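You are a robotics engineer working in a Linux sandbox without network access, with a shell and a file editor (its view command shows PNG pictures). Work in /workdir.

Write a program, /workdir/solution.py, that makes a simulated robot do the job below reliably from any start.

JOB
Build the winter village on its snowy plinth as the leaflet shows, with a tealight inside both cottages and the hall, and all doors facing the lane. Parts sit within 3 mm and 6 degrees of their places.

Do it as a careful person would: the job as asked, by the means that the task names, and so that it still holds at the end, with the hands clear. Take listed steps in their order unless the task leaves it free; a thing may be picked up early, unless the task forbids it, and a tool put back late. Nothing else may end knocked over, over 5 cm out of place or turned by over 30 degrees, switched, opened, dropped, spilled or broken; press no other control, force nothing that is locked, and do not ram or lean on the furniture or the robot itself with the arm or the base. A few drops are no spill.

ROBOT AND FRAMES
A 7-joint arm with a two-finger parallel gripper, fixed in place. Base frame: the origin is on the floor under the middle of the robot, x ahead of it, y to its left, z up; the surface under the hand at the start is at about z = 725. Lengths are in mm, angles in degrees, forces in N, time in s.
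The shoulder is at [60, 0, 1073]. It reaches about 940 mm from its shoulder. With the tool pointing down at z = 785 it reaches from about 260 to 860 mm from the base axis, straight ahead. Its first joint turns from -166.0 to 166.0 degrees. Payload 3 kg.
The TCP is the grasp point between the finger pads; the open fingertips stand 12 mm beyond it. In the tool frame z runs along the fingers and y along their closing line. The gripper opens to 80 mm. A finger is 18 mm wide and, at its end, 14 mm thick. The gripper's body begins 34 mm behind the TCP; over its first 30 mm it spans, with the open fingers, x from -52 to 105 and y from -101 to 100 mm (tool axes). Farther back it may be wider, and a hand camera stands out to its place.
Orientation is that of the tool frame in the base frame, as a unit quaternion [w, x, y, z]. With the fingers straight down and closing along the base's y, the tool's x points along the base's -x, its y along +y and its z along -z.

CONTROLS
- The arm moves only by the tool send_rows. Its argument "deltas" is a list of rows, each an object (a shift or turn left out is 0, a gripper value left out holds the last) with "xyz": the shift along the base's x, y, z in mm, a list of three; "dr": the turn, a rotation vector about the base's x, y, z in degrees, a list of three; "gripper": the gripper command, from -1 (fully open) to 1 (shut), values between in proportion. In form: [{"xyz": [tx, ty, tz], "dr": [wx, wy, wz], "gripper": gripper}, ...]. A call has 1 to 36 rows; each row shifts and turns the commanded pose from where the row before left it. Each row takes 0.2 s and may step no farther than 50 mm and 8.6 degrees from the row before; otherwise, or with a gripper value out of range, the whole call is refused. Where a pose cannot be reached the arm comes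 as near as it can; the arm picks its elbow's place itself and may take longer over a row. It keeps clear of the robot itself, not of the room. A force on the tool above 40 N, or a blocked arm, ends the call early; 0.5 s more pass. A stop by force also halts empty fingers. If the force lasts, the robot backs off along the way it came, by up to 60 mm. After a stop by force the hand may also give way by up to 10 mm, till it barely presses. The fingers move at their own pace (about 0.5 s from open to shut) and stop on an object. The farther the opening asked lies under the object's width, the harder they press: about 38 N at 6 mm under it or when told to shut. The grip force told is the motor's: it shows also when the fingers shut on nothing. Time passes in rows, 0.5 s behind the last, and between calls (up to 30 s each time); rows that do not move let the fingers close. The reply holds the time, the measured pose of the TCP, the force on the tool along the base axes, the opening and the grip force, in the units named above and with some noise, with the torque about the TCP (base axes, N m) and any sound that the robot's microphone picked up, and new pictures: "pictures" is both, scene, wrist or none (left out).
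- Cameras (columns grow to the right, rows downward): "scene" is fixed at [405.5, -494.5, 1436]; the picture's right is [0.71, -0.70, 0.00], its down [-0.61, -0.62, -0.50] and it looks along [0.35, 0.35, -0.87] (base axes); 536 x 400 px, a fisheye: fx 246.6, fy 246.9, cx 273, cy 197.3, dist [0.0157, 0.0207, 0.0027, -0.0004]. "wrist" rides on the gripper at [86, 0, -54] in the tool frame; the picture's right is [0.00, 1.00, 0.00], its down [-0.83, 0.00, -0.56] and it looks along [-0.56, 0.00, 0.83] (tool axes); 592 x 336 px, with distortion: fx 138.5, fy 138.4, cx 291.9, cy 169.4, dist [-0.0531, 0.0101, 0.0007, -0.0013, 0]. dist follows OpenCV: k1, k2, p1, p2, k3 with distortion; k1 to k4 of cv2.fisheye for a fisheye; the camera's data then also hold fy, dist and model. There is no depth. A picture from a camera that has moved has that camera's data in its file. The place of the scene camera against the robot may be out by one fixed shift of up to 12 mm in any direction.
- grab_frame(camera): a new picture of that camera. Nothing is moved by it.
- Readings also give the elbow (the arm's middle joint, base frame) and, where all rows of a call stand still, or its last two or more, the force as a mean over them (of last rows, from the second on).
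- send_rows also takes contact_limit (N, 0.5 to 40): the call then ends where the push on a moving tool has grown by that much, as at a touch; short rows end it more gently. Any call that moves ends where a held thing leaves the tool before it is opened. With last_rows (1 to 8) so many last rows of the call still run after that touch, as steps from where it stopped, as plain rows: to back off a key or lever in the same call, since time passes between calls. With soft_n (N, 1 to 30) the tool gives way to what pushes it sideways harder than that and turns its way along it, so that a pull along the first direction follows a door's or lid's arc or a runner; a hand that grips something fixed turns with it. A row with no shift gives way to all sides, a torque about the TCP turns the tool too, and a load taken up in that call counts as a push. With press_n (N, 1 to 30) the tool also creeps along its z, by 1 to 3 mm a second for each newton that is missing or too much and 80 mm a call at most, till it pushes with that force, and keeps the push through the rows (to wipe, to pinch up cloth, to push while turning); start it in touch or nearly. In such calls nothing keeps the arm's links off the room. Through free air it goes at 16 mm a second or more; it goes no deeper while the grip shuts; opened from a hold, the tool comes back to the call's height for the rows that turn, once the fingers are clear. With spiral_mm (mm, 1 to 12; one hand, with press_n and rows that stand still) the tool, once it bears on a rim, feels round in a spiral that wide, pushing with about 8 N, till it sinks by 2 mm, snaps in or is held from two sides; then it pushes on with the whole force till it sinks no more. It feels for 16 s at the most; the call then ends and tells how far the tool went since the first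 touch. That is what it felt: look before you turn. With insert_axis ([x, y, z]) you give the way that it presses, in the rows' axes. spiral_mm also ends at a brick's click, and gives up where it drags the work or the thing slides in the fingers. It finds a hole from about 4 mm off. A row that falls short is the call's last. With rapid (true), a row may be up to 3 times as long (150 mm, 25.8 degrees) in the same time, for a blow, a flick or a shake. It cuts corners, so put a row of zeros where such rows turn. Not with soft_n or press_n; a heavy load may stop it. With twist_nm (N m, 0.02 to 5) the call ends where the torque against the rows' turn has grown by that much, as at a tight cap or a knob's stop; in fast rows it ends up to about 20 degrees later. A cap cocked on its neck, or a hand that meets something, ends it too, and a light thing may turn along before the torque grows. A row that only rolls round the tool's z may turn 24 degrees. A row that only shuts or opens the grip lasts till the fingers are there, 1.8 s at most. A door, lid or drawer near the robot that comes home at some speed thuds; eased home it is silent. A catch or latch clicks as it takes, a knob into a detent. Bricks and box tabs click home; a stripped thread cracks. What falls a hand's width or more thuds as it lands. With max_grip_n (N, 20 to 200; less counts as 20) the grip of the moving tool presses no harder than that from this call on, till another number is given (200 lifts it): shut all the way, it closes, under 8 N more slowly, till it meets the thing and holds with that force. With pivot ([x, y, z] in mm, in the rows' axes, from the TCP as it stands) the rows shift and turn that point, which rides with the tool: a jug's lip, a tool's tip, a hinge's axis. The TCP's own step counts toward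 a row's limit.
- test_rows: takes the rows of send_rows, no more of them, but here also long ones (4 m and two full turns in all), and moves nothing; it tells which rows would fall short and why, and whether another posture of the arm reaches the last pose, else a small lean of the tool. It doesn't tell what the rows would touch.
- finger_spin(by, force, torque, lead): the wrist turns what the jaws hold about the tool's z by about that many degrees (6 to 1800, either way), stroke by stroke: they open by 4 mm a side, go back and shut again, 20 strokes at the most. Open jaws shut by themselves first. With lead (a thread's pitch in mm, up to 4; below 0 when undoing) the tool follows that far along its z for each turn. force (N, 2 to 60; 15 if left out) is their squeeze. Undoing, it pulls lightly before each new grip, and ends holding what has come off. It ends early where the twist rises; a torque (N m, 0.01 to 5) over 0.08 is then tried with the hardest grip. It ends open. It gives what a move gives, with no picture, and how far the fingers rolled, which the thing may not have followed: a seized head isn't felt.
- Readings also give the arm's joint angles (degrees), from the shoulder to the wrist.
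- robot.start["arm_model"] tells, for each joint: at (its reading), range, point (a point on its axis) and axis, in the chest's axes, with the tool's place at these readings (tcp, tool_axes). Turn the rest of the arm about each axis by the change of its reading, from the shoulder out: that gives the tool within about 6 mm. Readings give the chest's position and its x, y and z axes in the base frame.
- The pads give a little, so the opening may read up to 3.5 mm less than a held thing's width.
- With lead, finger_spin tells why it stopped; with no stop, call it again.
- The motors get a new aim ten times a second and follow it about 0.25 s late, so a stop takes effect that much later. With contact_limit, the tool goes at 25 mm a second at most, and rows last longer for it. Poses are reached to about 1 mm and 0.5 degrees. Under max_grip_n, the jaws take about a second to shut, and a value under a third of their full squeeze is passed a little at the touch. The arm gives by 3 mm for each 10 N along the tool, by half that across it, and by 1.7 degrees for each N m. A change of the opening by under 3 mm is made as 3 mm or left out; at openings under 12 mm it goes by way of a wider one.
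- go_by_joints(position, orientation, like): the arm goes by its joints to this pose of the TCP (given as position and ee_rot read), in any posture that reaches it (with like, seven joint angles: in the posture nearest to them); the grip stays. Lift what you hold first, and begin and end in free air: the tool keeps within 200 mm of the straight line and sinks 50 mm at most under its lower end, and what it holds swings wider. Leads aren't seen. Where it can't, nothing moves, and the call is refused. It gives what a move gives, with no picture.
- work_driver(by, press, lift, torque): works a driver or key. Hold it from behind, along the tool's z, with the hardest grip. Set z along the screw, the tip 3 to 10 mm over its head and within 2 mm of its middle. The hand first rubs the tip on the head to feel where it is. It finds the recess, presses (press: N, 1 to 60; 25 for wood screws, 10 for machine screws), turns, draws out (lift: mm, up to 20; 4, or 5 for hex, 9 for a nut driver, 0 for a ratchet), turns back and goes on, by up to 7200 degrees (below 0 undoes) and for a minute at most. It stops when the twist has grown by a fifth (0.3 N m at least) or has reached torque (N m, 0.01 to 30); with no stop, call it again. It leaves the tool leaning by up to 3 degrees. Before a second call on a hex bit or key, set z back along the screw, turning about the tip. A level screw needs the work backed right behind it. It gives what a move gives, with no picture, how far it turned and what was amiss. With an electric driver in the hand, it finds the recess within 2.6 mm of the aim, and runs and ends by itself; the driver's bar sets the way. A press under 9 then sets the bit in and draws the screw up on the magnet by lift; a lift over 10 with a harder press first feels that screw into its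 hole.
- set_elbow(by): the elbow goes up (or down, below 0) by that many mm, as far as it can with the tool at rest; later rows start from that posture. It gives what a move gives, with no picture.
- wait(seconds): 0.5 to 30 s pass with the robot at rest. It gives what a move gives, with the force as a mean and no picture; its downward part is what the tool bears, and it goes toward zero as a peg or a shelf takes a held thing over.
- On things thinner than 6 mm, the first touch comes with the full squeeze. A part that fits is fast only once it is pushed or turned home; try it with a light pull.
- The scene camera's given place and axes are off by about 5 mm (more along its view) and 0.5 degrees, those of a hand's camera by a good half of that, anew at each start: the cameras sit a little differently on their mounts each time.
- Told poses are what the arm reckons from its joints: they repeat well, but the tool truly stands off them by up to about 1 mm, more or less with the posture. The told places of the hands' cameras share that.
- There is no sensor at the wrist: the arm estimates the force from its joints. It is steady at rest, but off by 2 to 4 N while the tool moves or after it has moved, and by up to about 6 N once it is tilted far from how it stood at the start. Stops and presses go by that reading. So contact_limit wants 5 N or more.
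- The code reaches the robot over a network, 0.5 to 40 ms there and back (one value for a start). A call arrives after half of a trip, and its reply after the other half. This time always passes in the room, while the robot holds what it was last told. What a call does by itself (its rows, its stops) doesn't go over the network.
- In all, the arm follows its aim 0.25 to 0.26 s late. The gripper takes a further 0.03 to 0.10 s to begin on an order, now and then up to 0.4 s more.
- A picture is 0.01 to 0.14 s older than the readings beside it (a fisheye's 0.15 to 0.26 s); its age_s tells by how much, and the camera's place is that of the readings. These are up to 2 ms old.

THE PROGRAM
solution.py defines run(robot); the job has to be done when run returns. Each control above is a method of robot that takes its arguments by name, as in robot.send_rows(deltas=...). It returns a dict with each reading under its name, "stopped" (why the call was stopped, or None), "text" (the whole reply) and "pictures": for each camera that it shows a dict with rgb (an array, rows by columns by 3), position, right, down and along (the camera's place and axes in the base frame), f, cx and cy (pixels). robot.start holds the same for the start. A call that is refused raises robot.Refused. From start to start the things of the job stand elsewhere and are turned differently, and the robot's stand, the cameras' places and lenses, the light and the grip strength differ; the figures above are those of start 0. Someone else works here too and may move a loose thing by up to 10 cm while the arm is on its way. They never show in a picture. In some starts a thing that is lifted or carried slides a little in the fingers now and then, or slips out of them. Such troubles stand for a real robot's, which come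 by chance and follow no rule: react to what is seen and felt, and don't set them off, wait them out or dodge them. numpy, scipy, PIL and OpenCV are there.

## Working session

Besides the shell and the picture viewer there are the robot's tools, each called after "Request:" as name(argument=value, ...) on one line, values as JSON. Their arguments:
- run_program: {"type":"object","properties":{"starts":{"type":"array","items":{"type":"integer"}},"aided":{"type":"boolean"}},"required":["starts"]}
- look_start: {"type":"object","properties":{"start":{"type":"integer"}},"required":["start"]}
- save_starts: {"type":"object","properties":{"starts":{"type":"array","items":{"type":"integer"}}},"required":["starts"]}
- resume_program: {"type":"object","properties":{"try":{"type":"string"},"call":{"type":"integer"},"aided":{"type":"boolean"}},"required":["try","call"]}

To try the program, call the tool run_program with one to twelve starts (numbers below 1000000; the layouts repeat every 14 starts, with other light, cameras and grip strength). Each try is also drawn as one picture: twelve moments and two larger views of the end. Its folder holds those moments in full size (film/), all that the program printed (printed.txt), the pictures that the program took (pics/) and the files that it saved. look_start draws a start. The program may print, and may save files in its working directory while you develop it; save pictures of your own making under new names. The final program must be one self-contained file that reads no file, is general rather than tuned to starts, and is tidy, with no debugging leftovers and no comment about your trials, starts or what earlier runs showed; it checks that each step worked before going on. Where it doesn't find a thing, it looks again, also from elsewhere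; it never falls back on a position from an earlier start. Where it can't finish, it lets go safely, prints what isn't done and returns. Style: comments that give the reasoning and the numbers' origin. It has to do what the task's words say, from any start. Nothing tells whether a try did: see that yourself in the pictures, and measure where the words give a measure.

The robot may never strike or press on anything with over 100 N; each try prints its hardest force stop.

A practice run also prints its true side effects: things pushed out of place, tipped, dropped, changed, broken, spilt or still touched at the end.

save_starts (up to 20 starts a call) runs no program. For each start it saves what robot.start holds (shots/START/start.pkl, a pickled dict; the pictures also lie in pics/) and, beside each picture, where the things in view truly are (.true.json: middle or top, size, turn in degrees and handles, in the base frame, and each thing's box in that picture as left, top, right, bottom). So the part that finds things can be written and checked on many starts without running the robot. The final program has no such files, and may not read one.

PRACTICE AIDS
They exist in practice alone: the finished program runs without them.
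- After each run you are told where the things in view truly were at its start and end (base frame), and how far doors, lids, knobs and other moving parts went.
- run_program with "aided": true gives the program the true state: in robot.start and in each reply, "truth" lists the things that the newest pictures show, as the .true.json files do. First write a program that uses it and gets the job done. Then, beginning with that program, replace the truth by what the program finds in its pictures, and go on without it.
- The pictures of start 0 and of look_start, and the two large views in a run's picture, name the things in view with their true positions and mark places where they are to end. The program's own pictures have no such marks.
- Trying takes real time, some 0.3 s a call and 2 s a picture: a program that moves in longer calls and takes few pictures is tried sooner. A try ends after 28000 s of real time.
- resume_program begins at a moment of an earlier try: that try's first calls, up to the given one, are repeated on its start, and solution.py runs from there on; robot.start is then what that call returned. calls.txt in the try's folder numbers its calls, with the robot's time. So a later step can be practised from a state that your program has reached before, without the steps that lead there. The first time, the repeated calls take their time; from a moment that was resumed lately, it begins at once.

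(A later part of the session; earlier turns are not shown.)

```bash
cd /workdir && ls -la . src && cat mk.py dev.py && cat src/00_head.py src/10_geometry.py
```

```text
.:
total 1928
drwxr-xr-x  8 agent agent    4096 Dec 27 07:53 .
drwxr-xr-x 22 root  root     4096 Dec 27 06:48 ..
-rw-r--r--  1 agent agent    4239 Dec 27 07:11 bundle.py
-rw-r--r--  1 agent agent 1806741 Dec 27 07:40 col.pkl
-rw-r--r--  1 agent agent     904 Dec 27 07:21 d1.py
-rw-r--r--  1 agent agent    2712 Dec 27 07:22 d2.py
-rw-r--r--  1 agent agent    1772 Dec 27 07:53 dev.py
-rw-r--r--  1 agent agent    3846 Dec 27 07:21 dims.py
-rw-r--r--  1 agent agent    2323 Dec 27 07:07 exp_head.py
-rw-r--r--  1 agent agent    1243 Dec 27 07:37 faces.py
-rw-r--r--  1 agent agent    1209 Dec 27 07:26 h1.py
-rw-r--r--  1 agent agent    1715 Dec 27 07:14 kin.py
-rw-r--r--  1 agent agent     784 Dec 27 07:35 lf.py
-rw-r--r--  1 agent agent    1924 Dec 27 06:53 lib.py
-rw-r--r--  1 agent agent     366 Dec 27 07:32 mk.py
-rw-r--r--  1 agent agent     696 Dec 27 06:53 mont.py
-rw-r--r--  1 agent agent    2866 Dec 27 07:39 mounts.pkl
-rw-r--r--  1 agent agent    1432 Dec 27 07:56 o0.txt
-rw-r--r--  1 agent agent    1410 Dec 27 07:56 o1.txt
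drwxr-xr-x  2 agent agent    4096 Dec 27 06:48 pics
drwxr-xr-x 33 agent agent    4096 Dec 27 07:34 runs
drwxr-xr-x 16 agent agent    4096 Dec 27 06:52 shots
-rw-r--r--  1 agent agent    1108 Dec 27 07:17 sideview.py
-rw-r--r--  1 agent agent   18541 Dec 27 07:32 solution.py
drwxr-xr-x  2 agent agent    4096 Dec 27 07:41 src
drwxr-xr-x  3 agent agent    4096 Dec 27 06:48 start0
-rw-r--r--  1 agent agent   10199 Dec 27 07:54 state.pkl
-rw-r--r--  1 agent agent     820 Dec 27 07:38 t1.py
-rw-r--r--  1 agent agent    2271 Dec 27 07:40 t2.py
-rw-r--r--  1 agent agent    1144 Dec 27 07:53 t3.py
-rw-r--r--  1 agent agent     556 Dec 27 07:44 t4.py
-rw-r--r--  1 agent agent    1122 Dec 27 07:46 t5.py
drwxr-xr-x  2 agent agent    4096 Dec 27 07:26 v
-rw-r--r--  1 agent agent    1124 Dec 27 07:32 x_survey.py

src:
total 68
drwxr-xr-x 2 agent agent  4096 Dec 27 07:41 .
drwxr-xr-x 8 agent agent  4096 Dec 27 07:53 ..
-rw-r--r-- 1 agent agent   624 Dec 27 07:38 00_head.py
-rw-r--r-- 1 agent agent  6277 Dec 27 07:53 10_geometry.py
-rw-r--r-- 1 agent agent  8510 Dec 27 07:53 20_parts.py
-rw-r--r-- 1 agent agent  9574 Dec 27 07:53 30_view.py
-rw-r--r-- 1 agent agent 14839 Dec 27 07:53 40_find.py
-rw-r--r-- 1 agent agent  5431 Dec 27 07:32 50_arm.py
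import sys,glob
files=sorted(glob.glob('/workdir/src/*.py'))
def source(upto='99'): return ''.join(open(f).read() for f in files if f.split('/')[-1][:2]<=upto)
if __name__=='__main__':
    s=source(sys.argv[2] if len(sys.argv)>2 else '99')
    if len(sys.argv)>1 and sys.argv[1]!='-': s+='\n\n'+open(sys.argv[1]).read()
    open('/workdir/solution.py','w').write(s)
import pickle,glob,time,mk
exec(mk.source())
np.set_printoptions(suppress=True,precision=2,linewidth=200)
NAMES={'snowy plinth':PLINTH,'battery tealight':TEALIGHT,'red cottage':RED,'blue cottage':BLUE,'short snowy roof':SHORT_ROOF,'long snowy roof':LONG_ROOF,'cream church hall':HALL,'cream church tower':TOWER,'brown belfry':BELFRY,'teal spire':SPIRE,'green wooden fir':FIR,'black lamp post':LAMP,'brown picket fence':FENCE,'winter village leaflet':LEAFLET}
LOGS=sorted(glob.glob('/workdir/runs/01[23]_*/log.pkl'))
def truths(replies):
    T=[]
    for r in replies:
        for t in r.get('truth',[]):
            if t['name'] in NAMES:
                th=Thing(NAMES[t['name']],frame([*t['centre'][:2],t['foot_top_z'][0]+.3],t['yaw']))
                if not any(o.kind is th.kind and o.distance_to(th.pose[:3,3])<5 for o in T): T.append(th)
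    return T
def load(f):
    st,L=pickle.load(open(f,'rb')); cam=Camera(st)
    return st,[View(cam,r) for r in L],truths([st]+L)
def overlay(v,things,k=2,others=None,crop=None):
    im=cv2.resize((v.rgb[...,::-1]**.8*255).clip(0,255).astype(np.uint8),None,fx=k,fy=k,interpolation=cv2.INTER_CUBIC)
    for t in things:
        P=carry(t.pose,edges_in(v,t,things if others is None else others)[:,:3])
        for p in v.project(P): cv2.circle(im,tuple((((p+.5)*k-.5)*16).astype(int)),10,(255,0,255),-1,cv2.LINE_AA,4)
    if crop is not None:
        c=np.clip(v.project(crop[0]).astype(int),crop[1],[592-crop[1],336-crop[1]]); im=im[(c[1]-crop[1])*k:(c[1]+crop[1])*k,(c[0]-crop[1])*k:(c[0]+crop[1])*k]
    return im[::-1,::-1].copy()
def tile(ims,n,name='a'):
    ims=list(ims)
    while len(ims)%n: ims.append(ims[0]*0)
    cv2.imwrite(f'/workdir/v/{name}.png',np.vstack([np.hstack(ims[i:i+n]) for i in range(0,len(ims),n)]))
"""Builds the winter village on its plinth, step by step as the leaflet shows.

The hand's camera is calibrated on the plinth and the parts are found by colour and outline. Each
part is then measured again from close by, gripped, measured in the hand together with the plinth,
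and lowered into its recess, which leaves it 0.8 mm of play a side. Lengths are in mm, angles in
degrees, and poses are 4 x 4 matrices in the base frame unless said otherwise.
"""
import collections
import functools
import itertools

import cv2
import numpy as np
from scipy.spatial import ConvexHull
from scipy.spatial.transform import Rotation


# ---------------------------------------------------------------------------------- geometry

def frame(position=(0, 0, 0), yaw=0.0, pitch=0.0):
    """The pose at a position, turned about z and then about its own y."""
    pose = np.eye(4)
    pose[:3, :3] = Rotation.from_euler('ZY', [yaw, pitch], degrees=True).as_matrix()
    pose[:3, 3] = position
    return pose


def tool_frame(position=(0, 0, 0), yaw=0.0, lean=0.0):
    """A pose of the TCP. The camera faces towards yaw; lean swings the fingers that way."""
    return frame(position, yaw, 180 - lean)


def carry(pose, points):
    return np.asarray(points, float) @ pose[:3, :3].T + pose[:3, 3]


def invert(pose):
    return np.linalg.inv(pose)


def nudge(pose, step):
    """The pose shifted by step[:3] and turned about its origin by the rotation vector step[3:]."""
    moved = pose.copy()
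    moved[:3, 3] += step[:3]
    if len(step) > 3:
        moved[:3, :3] = Rotation.from_rotvec(step[3:], degrees=True).as_matrix() @ pose[:3, :3]
    return moved


def step_between(start, end):
    """The step for which nudge(start, step) is end."""
    turn = Rotation.from_matrix(end[:3, :3] @ start[:3, :3].T).as_rotvec(degrees=True)
    return np.r_[end[:3, 3] - start[:3, 3], turn]


def raised(pose, height):
    return nudge(pose, np.array([0.0, 0.0, height]))


def yaw_of(pose):
    """The turn about z, read from the y axis, which stays level when the tool leans."""
    return np.degrees(np.arctan2(-pose[0, 1], pose[1, 1]))


def wrap(angle):
    return (angle + 180) % 360 - 180


def unit(vectors):
    return vectors / np.maximum(np.linalg.norm(vectors, axis=-1, keepdims=True), 1e-9)


def box(width, depth, bottom, top, x=0.0, y=0.0):
    return np.array([[x + i * width / 2, y + j * depth / 2, z]
                     for i in (-1, 1) for j in (-1, 1) for z in (bottom, top)])


def ring(diameter, z, x=0.0, y=0.0, corners=32):
    angles = np.arange(corners) * 2 * np.pi / corners
    return np.c_[x + diameter / 2 * np.cos(angles), y + diameter / 2 * np.sin(angles),
                 np.full(corners, z)]


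def rectangle(width, depth, z, x=0.0, y=0.0):
    return np.array([[x + i * width / 2, y + j * depth / 2, z]
                     for i, j in ((1, 1), (-1, 1), (-1, -1), (1, -1))])


def lathe(*profile):
    """The corners of a turned solid, from (diameter, height) pairs."""
    return np.vstack([ring(diameter, z) for diameter, z in profile])


def prism(section, length, axis):
    """The corners of a solid with the given (across, z) section that runs along x or y."""
    corners = np.array([[end, across, z] for across, z in section for end in (-length / 2, length / 2)])
    return corners if axis == 'x' else corners[:, [1, 0, 2]]


def edge_samples(start, end, left, right, spacing):
    """Rows of point, direction and the two faces' normals along an edge, clear of its corners."""
    length = np.linalg.norm(end - start)
    count = max(1, int(length / spacing) - 1)
    along = (np.arange(count) + 1) / (count + 1)
    points = start + along[:, None] * (end - start)
    return np.c_[points, np.tile(np.r_[(end - start) / length, left, right], (count, 1))]


class Solid:
    """A convex piece of a thing, in one colour."""

    def __init__(self, corners, colour=None):
        self.hull = ConvexHull(corners)
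        self.corners = self.hull.points[self.hull.vertices]
        self.planes = np.unique(self.hull.equations.round(4), axis=0)
        self.colour = colour

    def edges(self, spacing):
        normals, rows = self.hull.equations[:, :3], []
        for face, neighbours in enumerate(self.hull.neighbors):
            for corner, other in enumerate(neighbours):
                if other > face and normals[face] @ normals[other] < 0.9999:
                    ends = self.hull.points[np.delete(self.hull.simplices[face], corner)]
                    rows.append(edge_samples(*ends, normals[face], normals[other], spacing))
        return np.vstack(rows)

    def distance(self, points):
        """How far points lie outside (a little short of the truth beyond edges and corners)."""
        return (points @ self.planes[:, :3].T + self.planes[:, 3]).max(axis=-1)

    def hides(self, points, eye, grow):
        """Whether the solid, grown by so much, lies on the lines of sight from eye to points."""
        depth = points @ self.planes[:, :3].T + self.planes[:, 3] - grow
        rate = (eye - points) @ self.planes[:, :3].T
        crossing = -depth / np.where(np.abs(rate) < 1e-9, 1e-9, rate)
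        enter = np.where(rate <= -1e-9, crossing, 0).max(axis=1).clip(0)
        leave = np.where(rate > -1e-9, crossing, 1).min(axis=1).clip(None, 1)
        return enter < leave


class Shape:
    """Solids, plus rims: closed anticlockwise lines on faces that look up, such as openings."""

    def __init__(self, solids, rims=(), spacing=2.0):
        self.solids = [Solid(corners, colour) for colour, corners in solids]
        self.rims = rims
        self.corners = np.vstack([solid.corners for solid in self.solids])
        self.height = self.corners[:, 2].max()
        self.radius = np.linalg.norm(self.corners[:, :2], axis=1).max()
        self.size = np.hypot(self.radius, self.height / 2)
        rows = [solid.edges(spacing) for solid in self.solids]
        up = np.array([0.0, 0.0, 1.0])
        for rim in rims:
            for start, end in zip(rim, np.roll(rim, -1, axis=0)):
                rows.append(edge_samples(start, end, up, unit(np.cross(up, end - start)), spacing))
        self.edges = np.vstack(rows)

    def distance(self, points):
        return np.min([solid.distance(points) for solid in self.solids], axis=0)

    def hides(self, points, eye, grow):
        return np.any([solid.hides(points, eye, grow) for solid in self.solids], axis=0)

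    def seen_edges(self, eye):
        """The edge samples that show from eye: outlines and sharp creases that nothing covers."""
        sight = unit(eye - self.edges[:, :3])
        left, right = ((self.edges[:, i:i + 3] * sight).sum(axis=1) for i in (6, 9))
        sharp = (self.edges[:, 6:9] * self.edges[:, 9:]).sum(axis=1) < 0.85
        edges = self.edges[(np.maximum(left, right) > 0) & (sharp | (left * right < 0))]
        return edges[~self.hides(edges[:, :3], eye, -0.1)]
```

```bash
cd /workdir && cat src/20_parts.py src/30_view.py
```

```text
# ---------------------------------------------------------------------------- the hand and kit

FULL_GAP = 80.0
CAMERA_PLACE = (86, 0, -54)
TABLE = 725.0           # as told; the plinth's pictures refine it
JOINT_RESERVE = 8.0     # kept from each joint's end, for the corrections that follow a plan


@functools.lru_cache(maxsize=None)
def fingers(gap):
    """The pads (told: 18 x 14, ending 12 beyond the TCP) and the shanks that flare behind them."""
    solids = []
    for side in (-1, 1):
        solids.append(box(18, 14, -10, 12, y=side * (gap / 2 + 7)))
        solids.append(np.vstack([rectangle(18, 12, -9, y=side * (gap / 2 + 9)),
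                                 rectangle(22, 24, -35, y=side * (gap / 2 + 18))]))
    return Shape([(None, solid) for solid in solids], spacing=3)


@functools.lru_cache(maxsize=None)
def hand_outline(gap):
    """What the hand covers in its own pictures."""
    return Shape([(None, box(60, 202, -100, -35))] + [(None, s.corners) for s in fingers(gap).solids], spacing=50)


# The told extents of the gripper's body, split into the pieces that the scene camera shows.
HAND_BODY = Shape([(None, corners) for corners in (
    np.vstack([rectangle(46, 202, -34), rectangle(64, 204, -100)]),      # palm
    box(30, 48, -100, -42, x=-38),                                       # box at its back
    box(36, 34, -86, -44, x=90),                                         # camera
    box(90, 16, -112, -72, x=45),                                        # camera's stalk
    box(110, 204, -165, -100), box(130, 130, -280, -165))], spacing=5)   # wrist

# Two opposite faces to pinch: the tool's yaws on the part, the width between the faces, how far
# they run to either side of the middle (0 on turned parts), and their bottom and top.
Faces = collections.namedtuple('Faces', 'yaws width run bottom top')
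ACROSS_X, ACROSS_Y, ANY_SIDE, ALL_ROUND = (90, 270), (0, 180), range(0, 360, 90), range(0, 360, 15)


class Kind:
    """A sort of part, measured from pictures. Its origin is the middle of its foot.

    period is the turn after which its outline repeats (0: round), depth how far it sinks into its
    seat. A door looks along -y; front holds (x, z) spots on and beside the marks that tell it.
    """

    def __init__(self, name, solids, rims=(), period=0, faces=(), depth=7.0, front=None, spacing=2.0):
        self.name, self.period, self.faces, self.depth, self.front = name, period, faces, depth, front
        self.shape = Shape(solids, rims, spacing)
        self.colours = sorted({solid.colour for solid in self.shape.solids} - {None})

    def footprint(self, colour):
        """The outline from above of the pieces in one colour, and the height where they are widest."""
        corners = np.vstack([solid.corners for solid in self.shape.solids if solid.colour == colour])
        reach = np.linalg.norm(corners[:, :2], axis=1)
        return corners[ConvexHull(corners[:, :2]).vertices], round(corners[reach > reach.max() - 0.7, 2].mean())


def walls(name, colour, width, depth, faces, front):
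    """An open box, 62 high, with walls of 4."""
    return Kind(name, [(colour, box(width, depth, 0, 62))], [rectangle(width - 8, depth - 8, 62)],
                180, faces, front=front)


def cottage(colour):
    # The brown door hardly shows on red, but only the front has windows in a gable wall.
    return walls(f'{colour} cottage', colour, 58, 76,
                 [Faces(ACROSS_X, 58, 38, 12, 62), Faces(ACROSS_Y, 76, 29, 12, 62)],
                 ([(-12, 48), (12, 48), (12, 28)], [(-12, 59), (0, 58), (12, 59), (12, 10), (0, 10)]))


def roof(name, length, ridge, axis):
    """Two slopes on a spigot that fits the walls; it is taken by its chimney."""
    spigot = (length - 15.6, 48.4) if axis == 'x' else (48.4, length - 15.6)
    top = ridge + 18
    return Kind(name, [('white', prism([(0, ridge), (-32, 8.5), (32, 8.5), (-31, 7), (31, 7)], length, axis)),
                       ('brown', box(16, 16, ridge - 10, top - 2)), ('white', box(16.5, 16.5, top - 2, top)),
                       (None, box(*spigot, 0, 7.5))], period=180, faces=[Faces(ANY_SIDE, 16, 8, ridge - 8, top)])


CHURCH_DOOR = ([(x, z) for x in (-3, 3) for z in (14, 20, 26)], [(x, z) for x in (-15, 15) for z in (14, 20, 26)])
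SOCKET = 27.6
TEALIGHT = Kind('tealight', [('white', lathe((38, 0), (38, 20))), ('amber', lathe((5.5, 20), (8, 26), (1, 36)))],
                faces=[Faces(ALL_ROUND, 38, 0, 0, 20)], depth=4.0)
RED, BLUE = cottage('red'), cottage('blue')
HALL = walls('hall', 'cream', 100, 58, [Faces(ACROSS_Y, 58, 50, 12, 62)], CHURCH_DOOR)
SHORT_ROOF, LONG_ROOF = roof('short roof', 82, 41, 'y'), roof('long roof', 106, 43, 'x')
TOWER = Kind('tower', [('cream', box(42, 42, 0, 88))], [rectangle(SOCKET, SOCKET, 88)], 90,
             [Faces(ANY_SIDE, 42, 21, 40, 88)], front=CHURCH_DOOR)
BELFRY = Kind('belfry', [('brown', box(38, 38, 7, 39)), (None, box(26, 26, 0, 7.5))],
              [rectangle(SOCKET, SOCKET, 39)], 90, [Faces(ANY_SIDE, 38, 19, 10, 39)])
SPIRE = Kind('spire', [('teal', np.vstack([box(41, 41, 7, 18), rectangle(5, 5, 59)])), (None, box(26, 26, 0, 7.5)),
                       ('amber', lathe((2, 60), (5.4, 62), (5.4, 63.5), (2, 65.4)))],
             period=90, faces=[Faces(ANY_SIDE, 41, 20, 7, 18)])
LAMP = Kind('lamp', [('black', lathe((24, 0), (24, 7), (6, 10))), ('black', lathe((5, 8), (5, 56))),
                     ('amber', lathe((15, 55), (15, 66.5))), ('black', lathe((17, 66.5), (17, 67.2), (1, 76)))],
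            faces=[Faces(ALL_ROUND, 15, 0, 55, 66)])
FIR = Kind('fir', [('brown', lathe((30, 0), (30, 9))), ('green', lathe((36, 11), (36, 21), (18, 31))),
                   ('green', lathe((28, 31.5), (28, 39), (13.5, 50))), ('green', lathe((20, 50), (20, 58), (1.5, 75)))],
           faces=[Faces(ALL_ROUND, 20, 0, 50, 58)])
# Only a hand that lies along the fence has room in front of the church, so it is pinched endwise.
PICKET = prism([(-3.75, 7), (3.75, 7), (-3.75, 33), (3.75, 33), (0, 38)], 4, 'y')
FENCE = Kind('fence', [('white', box(80, 18, 0, 7))] + [('brown', PICKET + (11.2 * k, 0, 0)) for k in range(-3, 4)],
             period=180, faces=[Faces(ACROSS_X, 75, 2, 10, 33)])

# The leaflet's steps 2 to 8: each part, its x and y on the plinth, and the step it stands on, if
# any. The lane lies on the plinth's -y side, so no part is turned against the plinth.
Step = collections.namedtuple('Step', 'name kind x y on', defaults=[None])
STEPS = [
    Step("red cottage's tealight", TEALIGHT, -165, 40), Step("hall's tealight", TEALIGHT, 34, 50),
    Step("blue cottage's tealight", TEALIGHT, 168, 40),
    Step('red cottage', RED, -165, 40), Step('hall', HALL, 34, 50), Step('blue cottage', BLUE, 168, 40),
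    Step("red cottage's roof", SHORT_ROOF, -165, 40, 'red cottage'), Step("hall's roof", LONG_ROOF, 34, 50, 'hall'),
    Step("blue cottage's roof", SHORT_ROOF, 168, 40, 'blue cottage'),
    Step('tower', TOWER, -62, 50), Step('belfry', BELFRY, -62, 50, 'tower'), Step('spire', SPIRE, -62, 50, 'belfry'),
    Step('fence', FENCE, -35, -62), Step('left lamp', LAMP, -118, -62), Step('right lamp', LAMP, 75, -68),
    Step('left fir', FIR, -190, -62), Step('middle fir', FIR, 108, -20), Step('right fir', FIR, 185, -62)]
PLINTH_TOP, RECESS_FLOOR, WELL_FLOOR, PLAY = 22.0, 15.0, 11.0, 0.8


def recess(step):
    """The rim of the recess that takes a step's part: its foot, with the play all round."""
    width, depth = np.ptp(step.kind.shape.solids[0].corners[:, :2], axis=0) + 2 * PLAY
    if step.kind.period:
        return rectangle(width, depth, PLINTH_TOP, step.x, step.y)
    return ring(width, PLINTH_TOP, step.x, step.y, corners=24)


RECESSES = [recess(step) for step in STEPS if step.on is None and step.kind is not TEALIGHT]
PLINTH = Kind('plinth', [('white', box(440, 200, 0, PLINTH_TOP))], RECESSES, period=360, spacing=4.0)
# An A3 card that stands like a tent; its printed side looks along -y.
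LEAFLET = Kind('leaflet', [('white', prism([(-98, 0), (97, 0), (22, 278), (25, 278)], 420, 'x'))],
               period=360, spacing=8.0)


class Thing:
    """A part, the plinth or the leaflet, where it is believed to be."""

    def __init__(self, kind, pose):
        self.kind, self.shape, self.pose = kind, kind.shape, pose

    @property
    def middle(self):
        return carry(self.pose, [0, 0, self.shape.height / 2])

    def distance_to(self, point):
        """Over the table, from the thing's middle."""
        return np.linalg.norm(self.pose[:2, 3] - point[:2])

# ------------------------------------------------------------------------------------ pictures

CLEAR_EDGE = 0.08       # contrast from which an edge stands well above the pictures' grain


class Camera:
    """The hand's camera: its lens, and its true place on the tool as far as it is known."""

    def __init__(self, start):
        picture = start['pictures']['wrist']
        self.focal = np.array([picture['f'], picture.get('fy', picture['f'])])
        # The told centre counts from the first pixel's corner, arrays from its middle.
        self.centre = np.array([picture['cx'], picture['cy']]) - 0.5
        self.dist = np.array(picture['dist'], float)
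        self.told_mount = frame(CAMERA_PLACE)
        self.told_mount[:3, :3] = told_pose(start)[:3, :3].T @ self.axes(picture)
        self.mount = self.told_mount.copy()

    @staticmethod
    def axes(picture):
        return Rotation.from_matrix(np.c_[picture['right'], picture['down'], picture['along']]).as_matrix()

    def project(self, points):
        """Pixels of points given in the camera's frame; those behind it fall far outside."""
        k1, k2, p1, p2, k3 = self.dist
        depth = np.maximum(points[..., 2], 1e-3)
        x, y = (np.clip(points[..., i] / depth, -4, 4) for i in (0, 1))
        r2 = x * x + y * y
        gain = 1 + r2 * (k1 + r2 * (k2 + r2 * k3))
        return np.stack([x * gain + 2 * p1 * x * y + p2 * (r2 + 2 * x * x),
                         y * gain + p1 * (r2 + 2 * y * y) + 2 * p2 * x * y], -1) * self.focal + self.centre

    def rays(self, pixels):
        flat = ((np.asarray(pixels, float) - self.centre) / self.focal).reshape(-1, 1, 2)
        ideal = cv2.undistortPointsIter(flat, np.eye(3), self.dist, None, None, (cv2.TERM_CRITERIA_COUNT, 30, 0))
        return np.c_[ideal.reshape(-1, 2), np.ones(len(flat))]


def told_pose(reply):
    pose = frame(reply['position'])
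    pose[:3, :3] = Rotation.from_quat(np.roll(reply['ee_rot'], -1)).as_matrix()
    return pose


def sample(image, pixels):
    """The image, interpolated at pixels of any leading shape."""
    flat = pixels.reshape(-1, 2).astype(np.float32)
    rows = np.pad(flat, ((0, 1024 - len(flat) % 1024), (0, 0))).reshape(-1, 1024, 2)
    values = cv2.remap(image, rows, None, cv2.INTER_CUBIC, borderMode=cv2.BORDER_REPLICATE)
    return values.reshape(-1, *image.shape[2:])[:len(flat)].reshape(*pixels.shape[:-1], *image.shape[2:])


class View:
    """One picture of the hand's camera, with the pose of the tool and of its fingers."""

    def __init__(self, camera, reply):
        picture = reply['pictures']['wrist']
        self.camera = camera
        # The picture's axes are told more finely than the tool's quaternion.
        self.tool = frame(reply['position'])
        self.tool[:3, :3] = camera.axes(picture) @ camera.told_mount[:3, :3].T
        self.hand = hand_outline(round(reply['finger_gap']))
        self.rgb = cv2.GaussianBlur(picture['rgb'].astype(np.float32) / 255, (0, 0), 0.6)
        # Lenses blur light, not its coded values: edges lie true only in linear light.
        self.light = cv2.GaussianBlur((picture['rgb'].astype(np.float32) / 255) ** 2.2, (0, 0), 0.6)
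        self.colours = None

    def free(self):
        """1 where the picture looks past the hand, 0 on the hand and along the border."""
        rows, columns = self.light.shape[:2]
        pixels = np.stack(np.meshgrid(np.arange(1.5, columns, 4), np.arange(1.5, rows, 4)), -1)
        far = carry(self.camera.mount, 300 * self.camera.rays(pixels))
        hidden = self.hand.hides(far, self.camera.mount[:3, 3], 2).reshape(pixels.shape[:2])
        hidden[[0, -1]] = hidden[:, [0, -1]] = True
        return cv2.resize((~hidden).astype(np.uint8), (columns, rows), interpolation=cv2.INTER_NEAREST)

    @property
    def pose(self):
        return self.tool @ self.camera.mount

    def project(self, points):
        return self.camera.project(carry(invert(self.pose), points))

    def shows(self, points, others=()):
        """Whether points are in the picture and hidden by neither the hand nor other things."""
        pixels = self.project(points)
        seen = ((pixels > 5) & (pixels < np.array(self.rgb.shape[1::-1]) - 6)).all(axis=1)
        eye = self.pose[:3, 3]
        for shape, pose in [(self.hand, self.tool)] + [(other.shape, other.pose) for other in others]:
            back = invert(pose)
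            seen[seen] = ~shape.hides(carry(back, points[seen]), carry(back, eye), 1.5)
        return seen

    def paint(self, image, corner, points, value):
        """Fills the outline of points in a cutting of the picture that begins at corner."""
        outline = cv2.convexHull(((self.project(points) - corner).clip(-2000, 2000) * 16).round().astype(np.int32))
        cv2.fillConvexPoly(image, outline, value, shift=4)

    def find_edges(self, points, directions, reach):
        """Looks for the edge near each point, across its direction and up to reach pixels away.

        Returns the pixels found, the normals searched along and the edges' contrast.
        """
        pixels = self.project(points)
        along = unit(self.project(points + 0.5 * directions) - pixels)
        normals = along[:, ::-1] * (1, -1)
        offsets = np.arange(-reach - 1, reach + 1.1, 0.25)
        lines = pixels[:, None] + offsets[:, None] * normals[:, None]
        profile = sum(sample(self.light, lines + k * along[:, None]) for k in (-1, 0, 1)) / 3
        slope = np.linalg.norm(profile[:, 4:] - profile[:, :-4], axis=2)
        offsets = offsets[2:-2]
        # Contrast is judged against the local light, so that dark edges count like bright ones.
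        contrast = slope / np.sqrt(profile[:, 2:-2].mean(axis=2).clip(0) + 0.01)
        peaks = (slope[:, 1:-1] >= slope[:, :-2]) & (slope[:, 1:-1] > slope[:, 2:])
        merit = peaks * np.sqrt(contrast[:, 1:-1]) * np.exp(-0.5 * (offsets[1:-1] / reach) ** 2)
        rows, best = np.arange(len(points)), merit.argmax(axis=1) + 1
        before, peak, after = (slope[rows, best + k] for k in (-1, 0, 1))
        shift = offsets[best] + 0.125 * np.clip((after - before) / (2 * peak - before - after + 1e-9), -1, 1)
        return pixels + shift[:, None] * normals, normals, contrast[rows, best] * (merit.max(axis=1) > 0)



def edges_in(view, thing, others):
    """The thing's edge samples that a view shows, in the thing's own frame."""
    eye = view.pose[:3, 3]
    edges = thing.shape.seen_edges(carry(invert(thing.pose), eye))
    return edges[view.shows(carry(thing.pose, edges[:, :3]), in_the_way(others, eye, thing))]


def in_the_way(others, eye, thing):
    """Those of the other things that come near the line of sight to a thing."""
    sight = thing.middle - eye

    def is_near(other):
        along = np.clip((other.middle - eye) @ sight / (sight @ sight), 0, 1)
        return np.linalg.norm(eye + along * sight - other.middle) < other.shape.size + thing.shape.size

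    return [other for other in others if other is not thing and is_near(other)]


def fit(thing, views, spread, others=(), reaches=(3, 2, 1.3), axes=np.eye(3), calibrate=False):
    """Moves a thing till its edges lie on those in the views; returns the share of them that do.

    spread tells how far the pose may be out, along and about the given axes. With calibrate, the
    camera's place on the tool is fitted as well. Round by round, edges are sought less far away.
    """
    camera, probe = views[0].camera, 0.05
    freedoms = np.kron(np.eye(2), axes.T) * np.array(spread)[:, None]
    # The camera's place is told to about 3 mm and 0.3 degrees.
    slack = np.diag([3, 3, 3, 0.3, 0.3, 0.3]) if calibrate else np.zeros((0, 6))
    first, amounts, share = thing.pose, np.zeros(6 + len(slack)), 0.0
    if calibrate:
        amounts[6:] = step_between(camera.told_mount, camera.mount) / slack.diagonal()
    shown = [(view, edges) for view in views if len(edges := edges_in(view, thing, others)) >= 8]
    for reach in reaches if shown else ():
        misses, rates, weights = [], [], []
        for view, edges in shown:
            local, points = edges[:, :3], carry(thing.pose, edges[:, :3])
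            found, normals, contrast = view.find_edges(points, edges[:, 3:6] @ thing.pose[:3, :3].T, reach)
            pixels = view.project(points)
            moved = [view.project(carry(nudge(thing.pose, probe * step), local)) for step in freedoms]
            moved += [camera.project(carry(invert(view.tool @ nudge(camera.mount, probe * step)), points))
                      for step in slack]
            rates.append(((np.array(moved) - pixels) * normals).sum(axis=2).T / probe)
            misses.append(((found - pixels) * normals).sum(axis=1))
            weights.append(np.clip(contrast / CLEAR_EDGE, 0, 1) ** 2)
        misses, rates, weights = (np.concatenate(rows) for rows in (misses, rates, weights))
        change = np.zeros(len(amounts))
        for _ in range(8):
            # Far misses are other edges. Neighbouring samples err alike, so each counts for a pixel.
            trust = weights / (1 + ((misses - rates @ change) / (reach / 4)) ** 2)
            change = np.linalg.solve((rates.T * trust) @ rates + np.eye(len(amounts)),
                                     (rates.T * trust) @ misses - amounts)
        amounts += change
        thing.pose = nudge(first, amounts[:6] @ freedoms)
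        if calibrate:
            camera.mount = nudge(camera.told_mount, amounts[6:] @ slack)
        share = np.mean(weights * (np.abs(misses - rates @ change) < 0.6))
    return share
```

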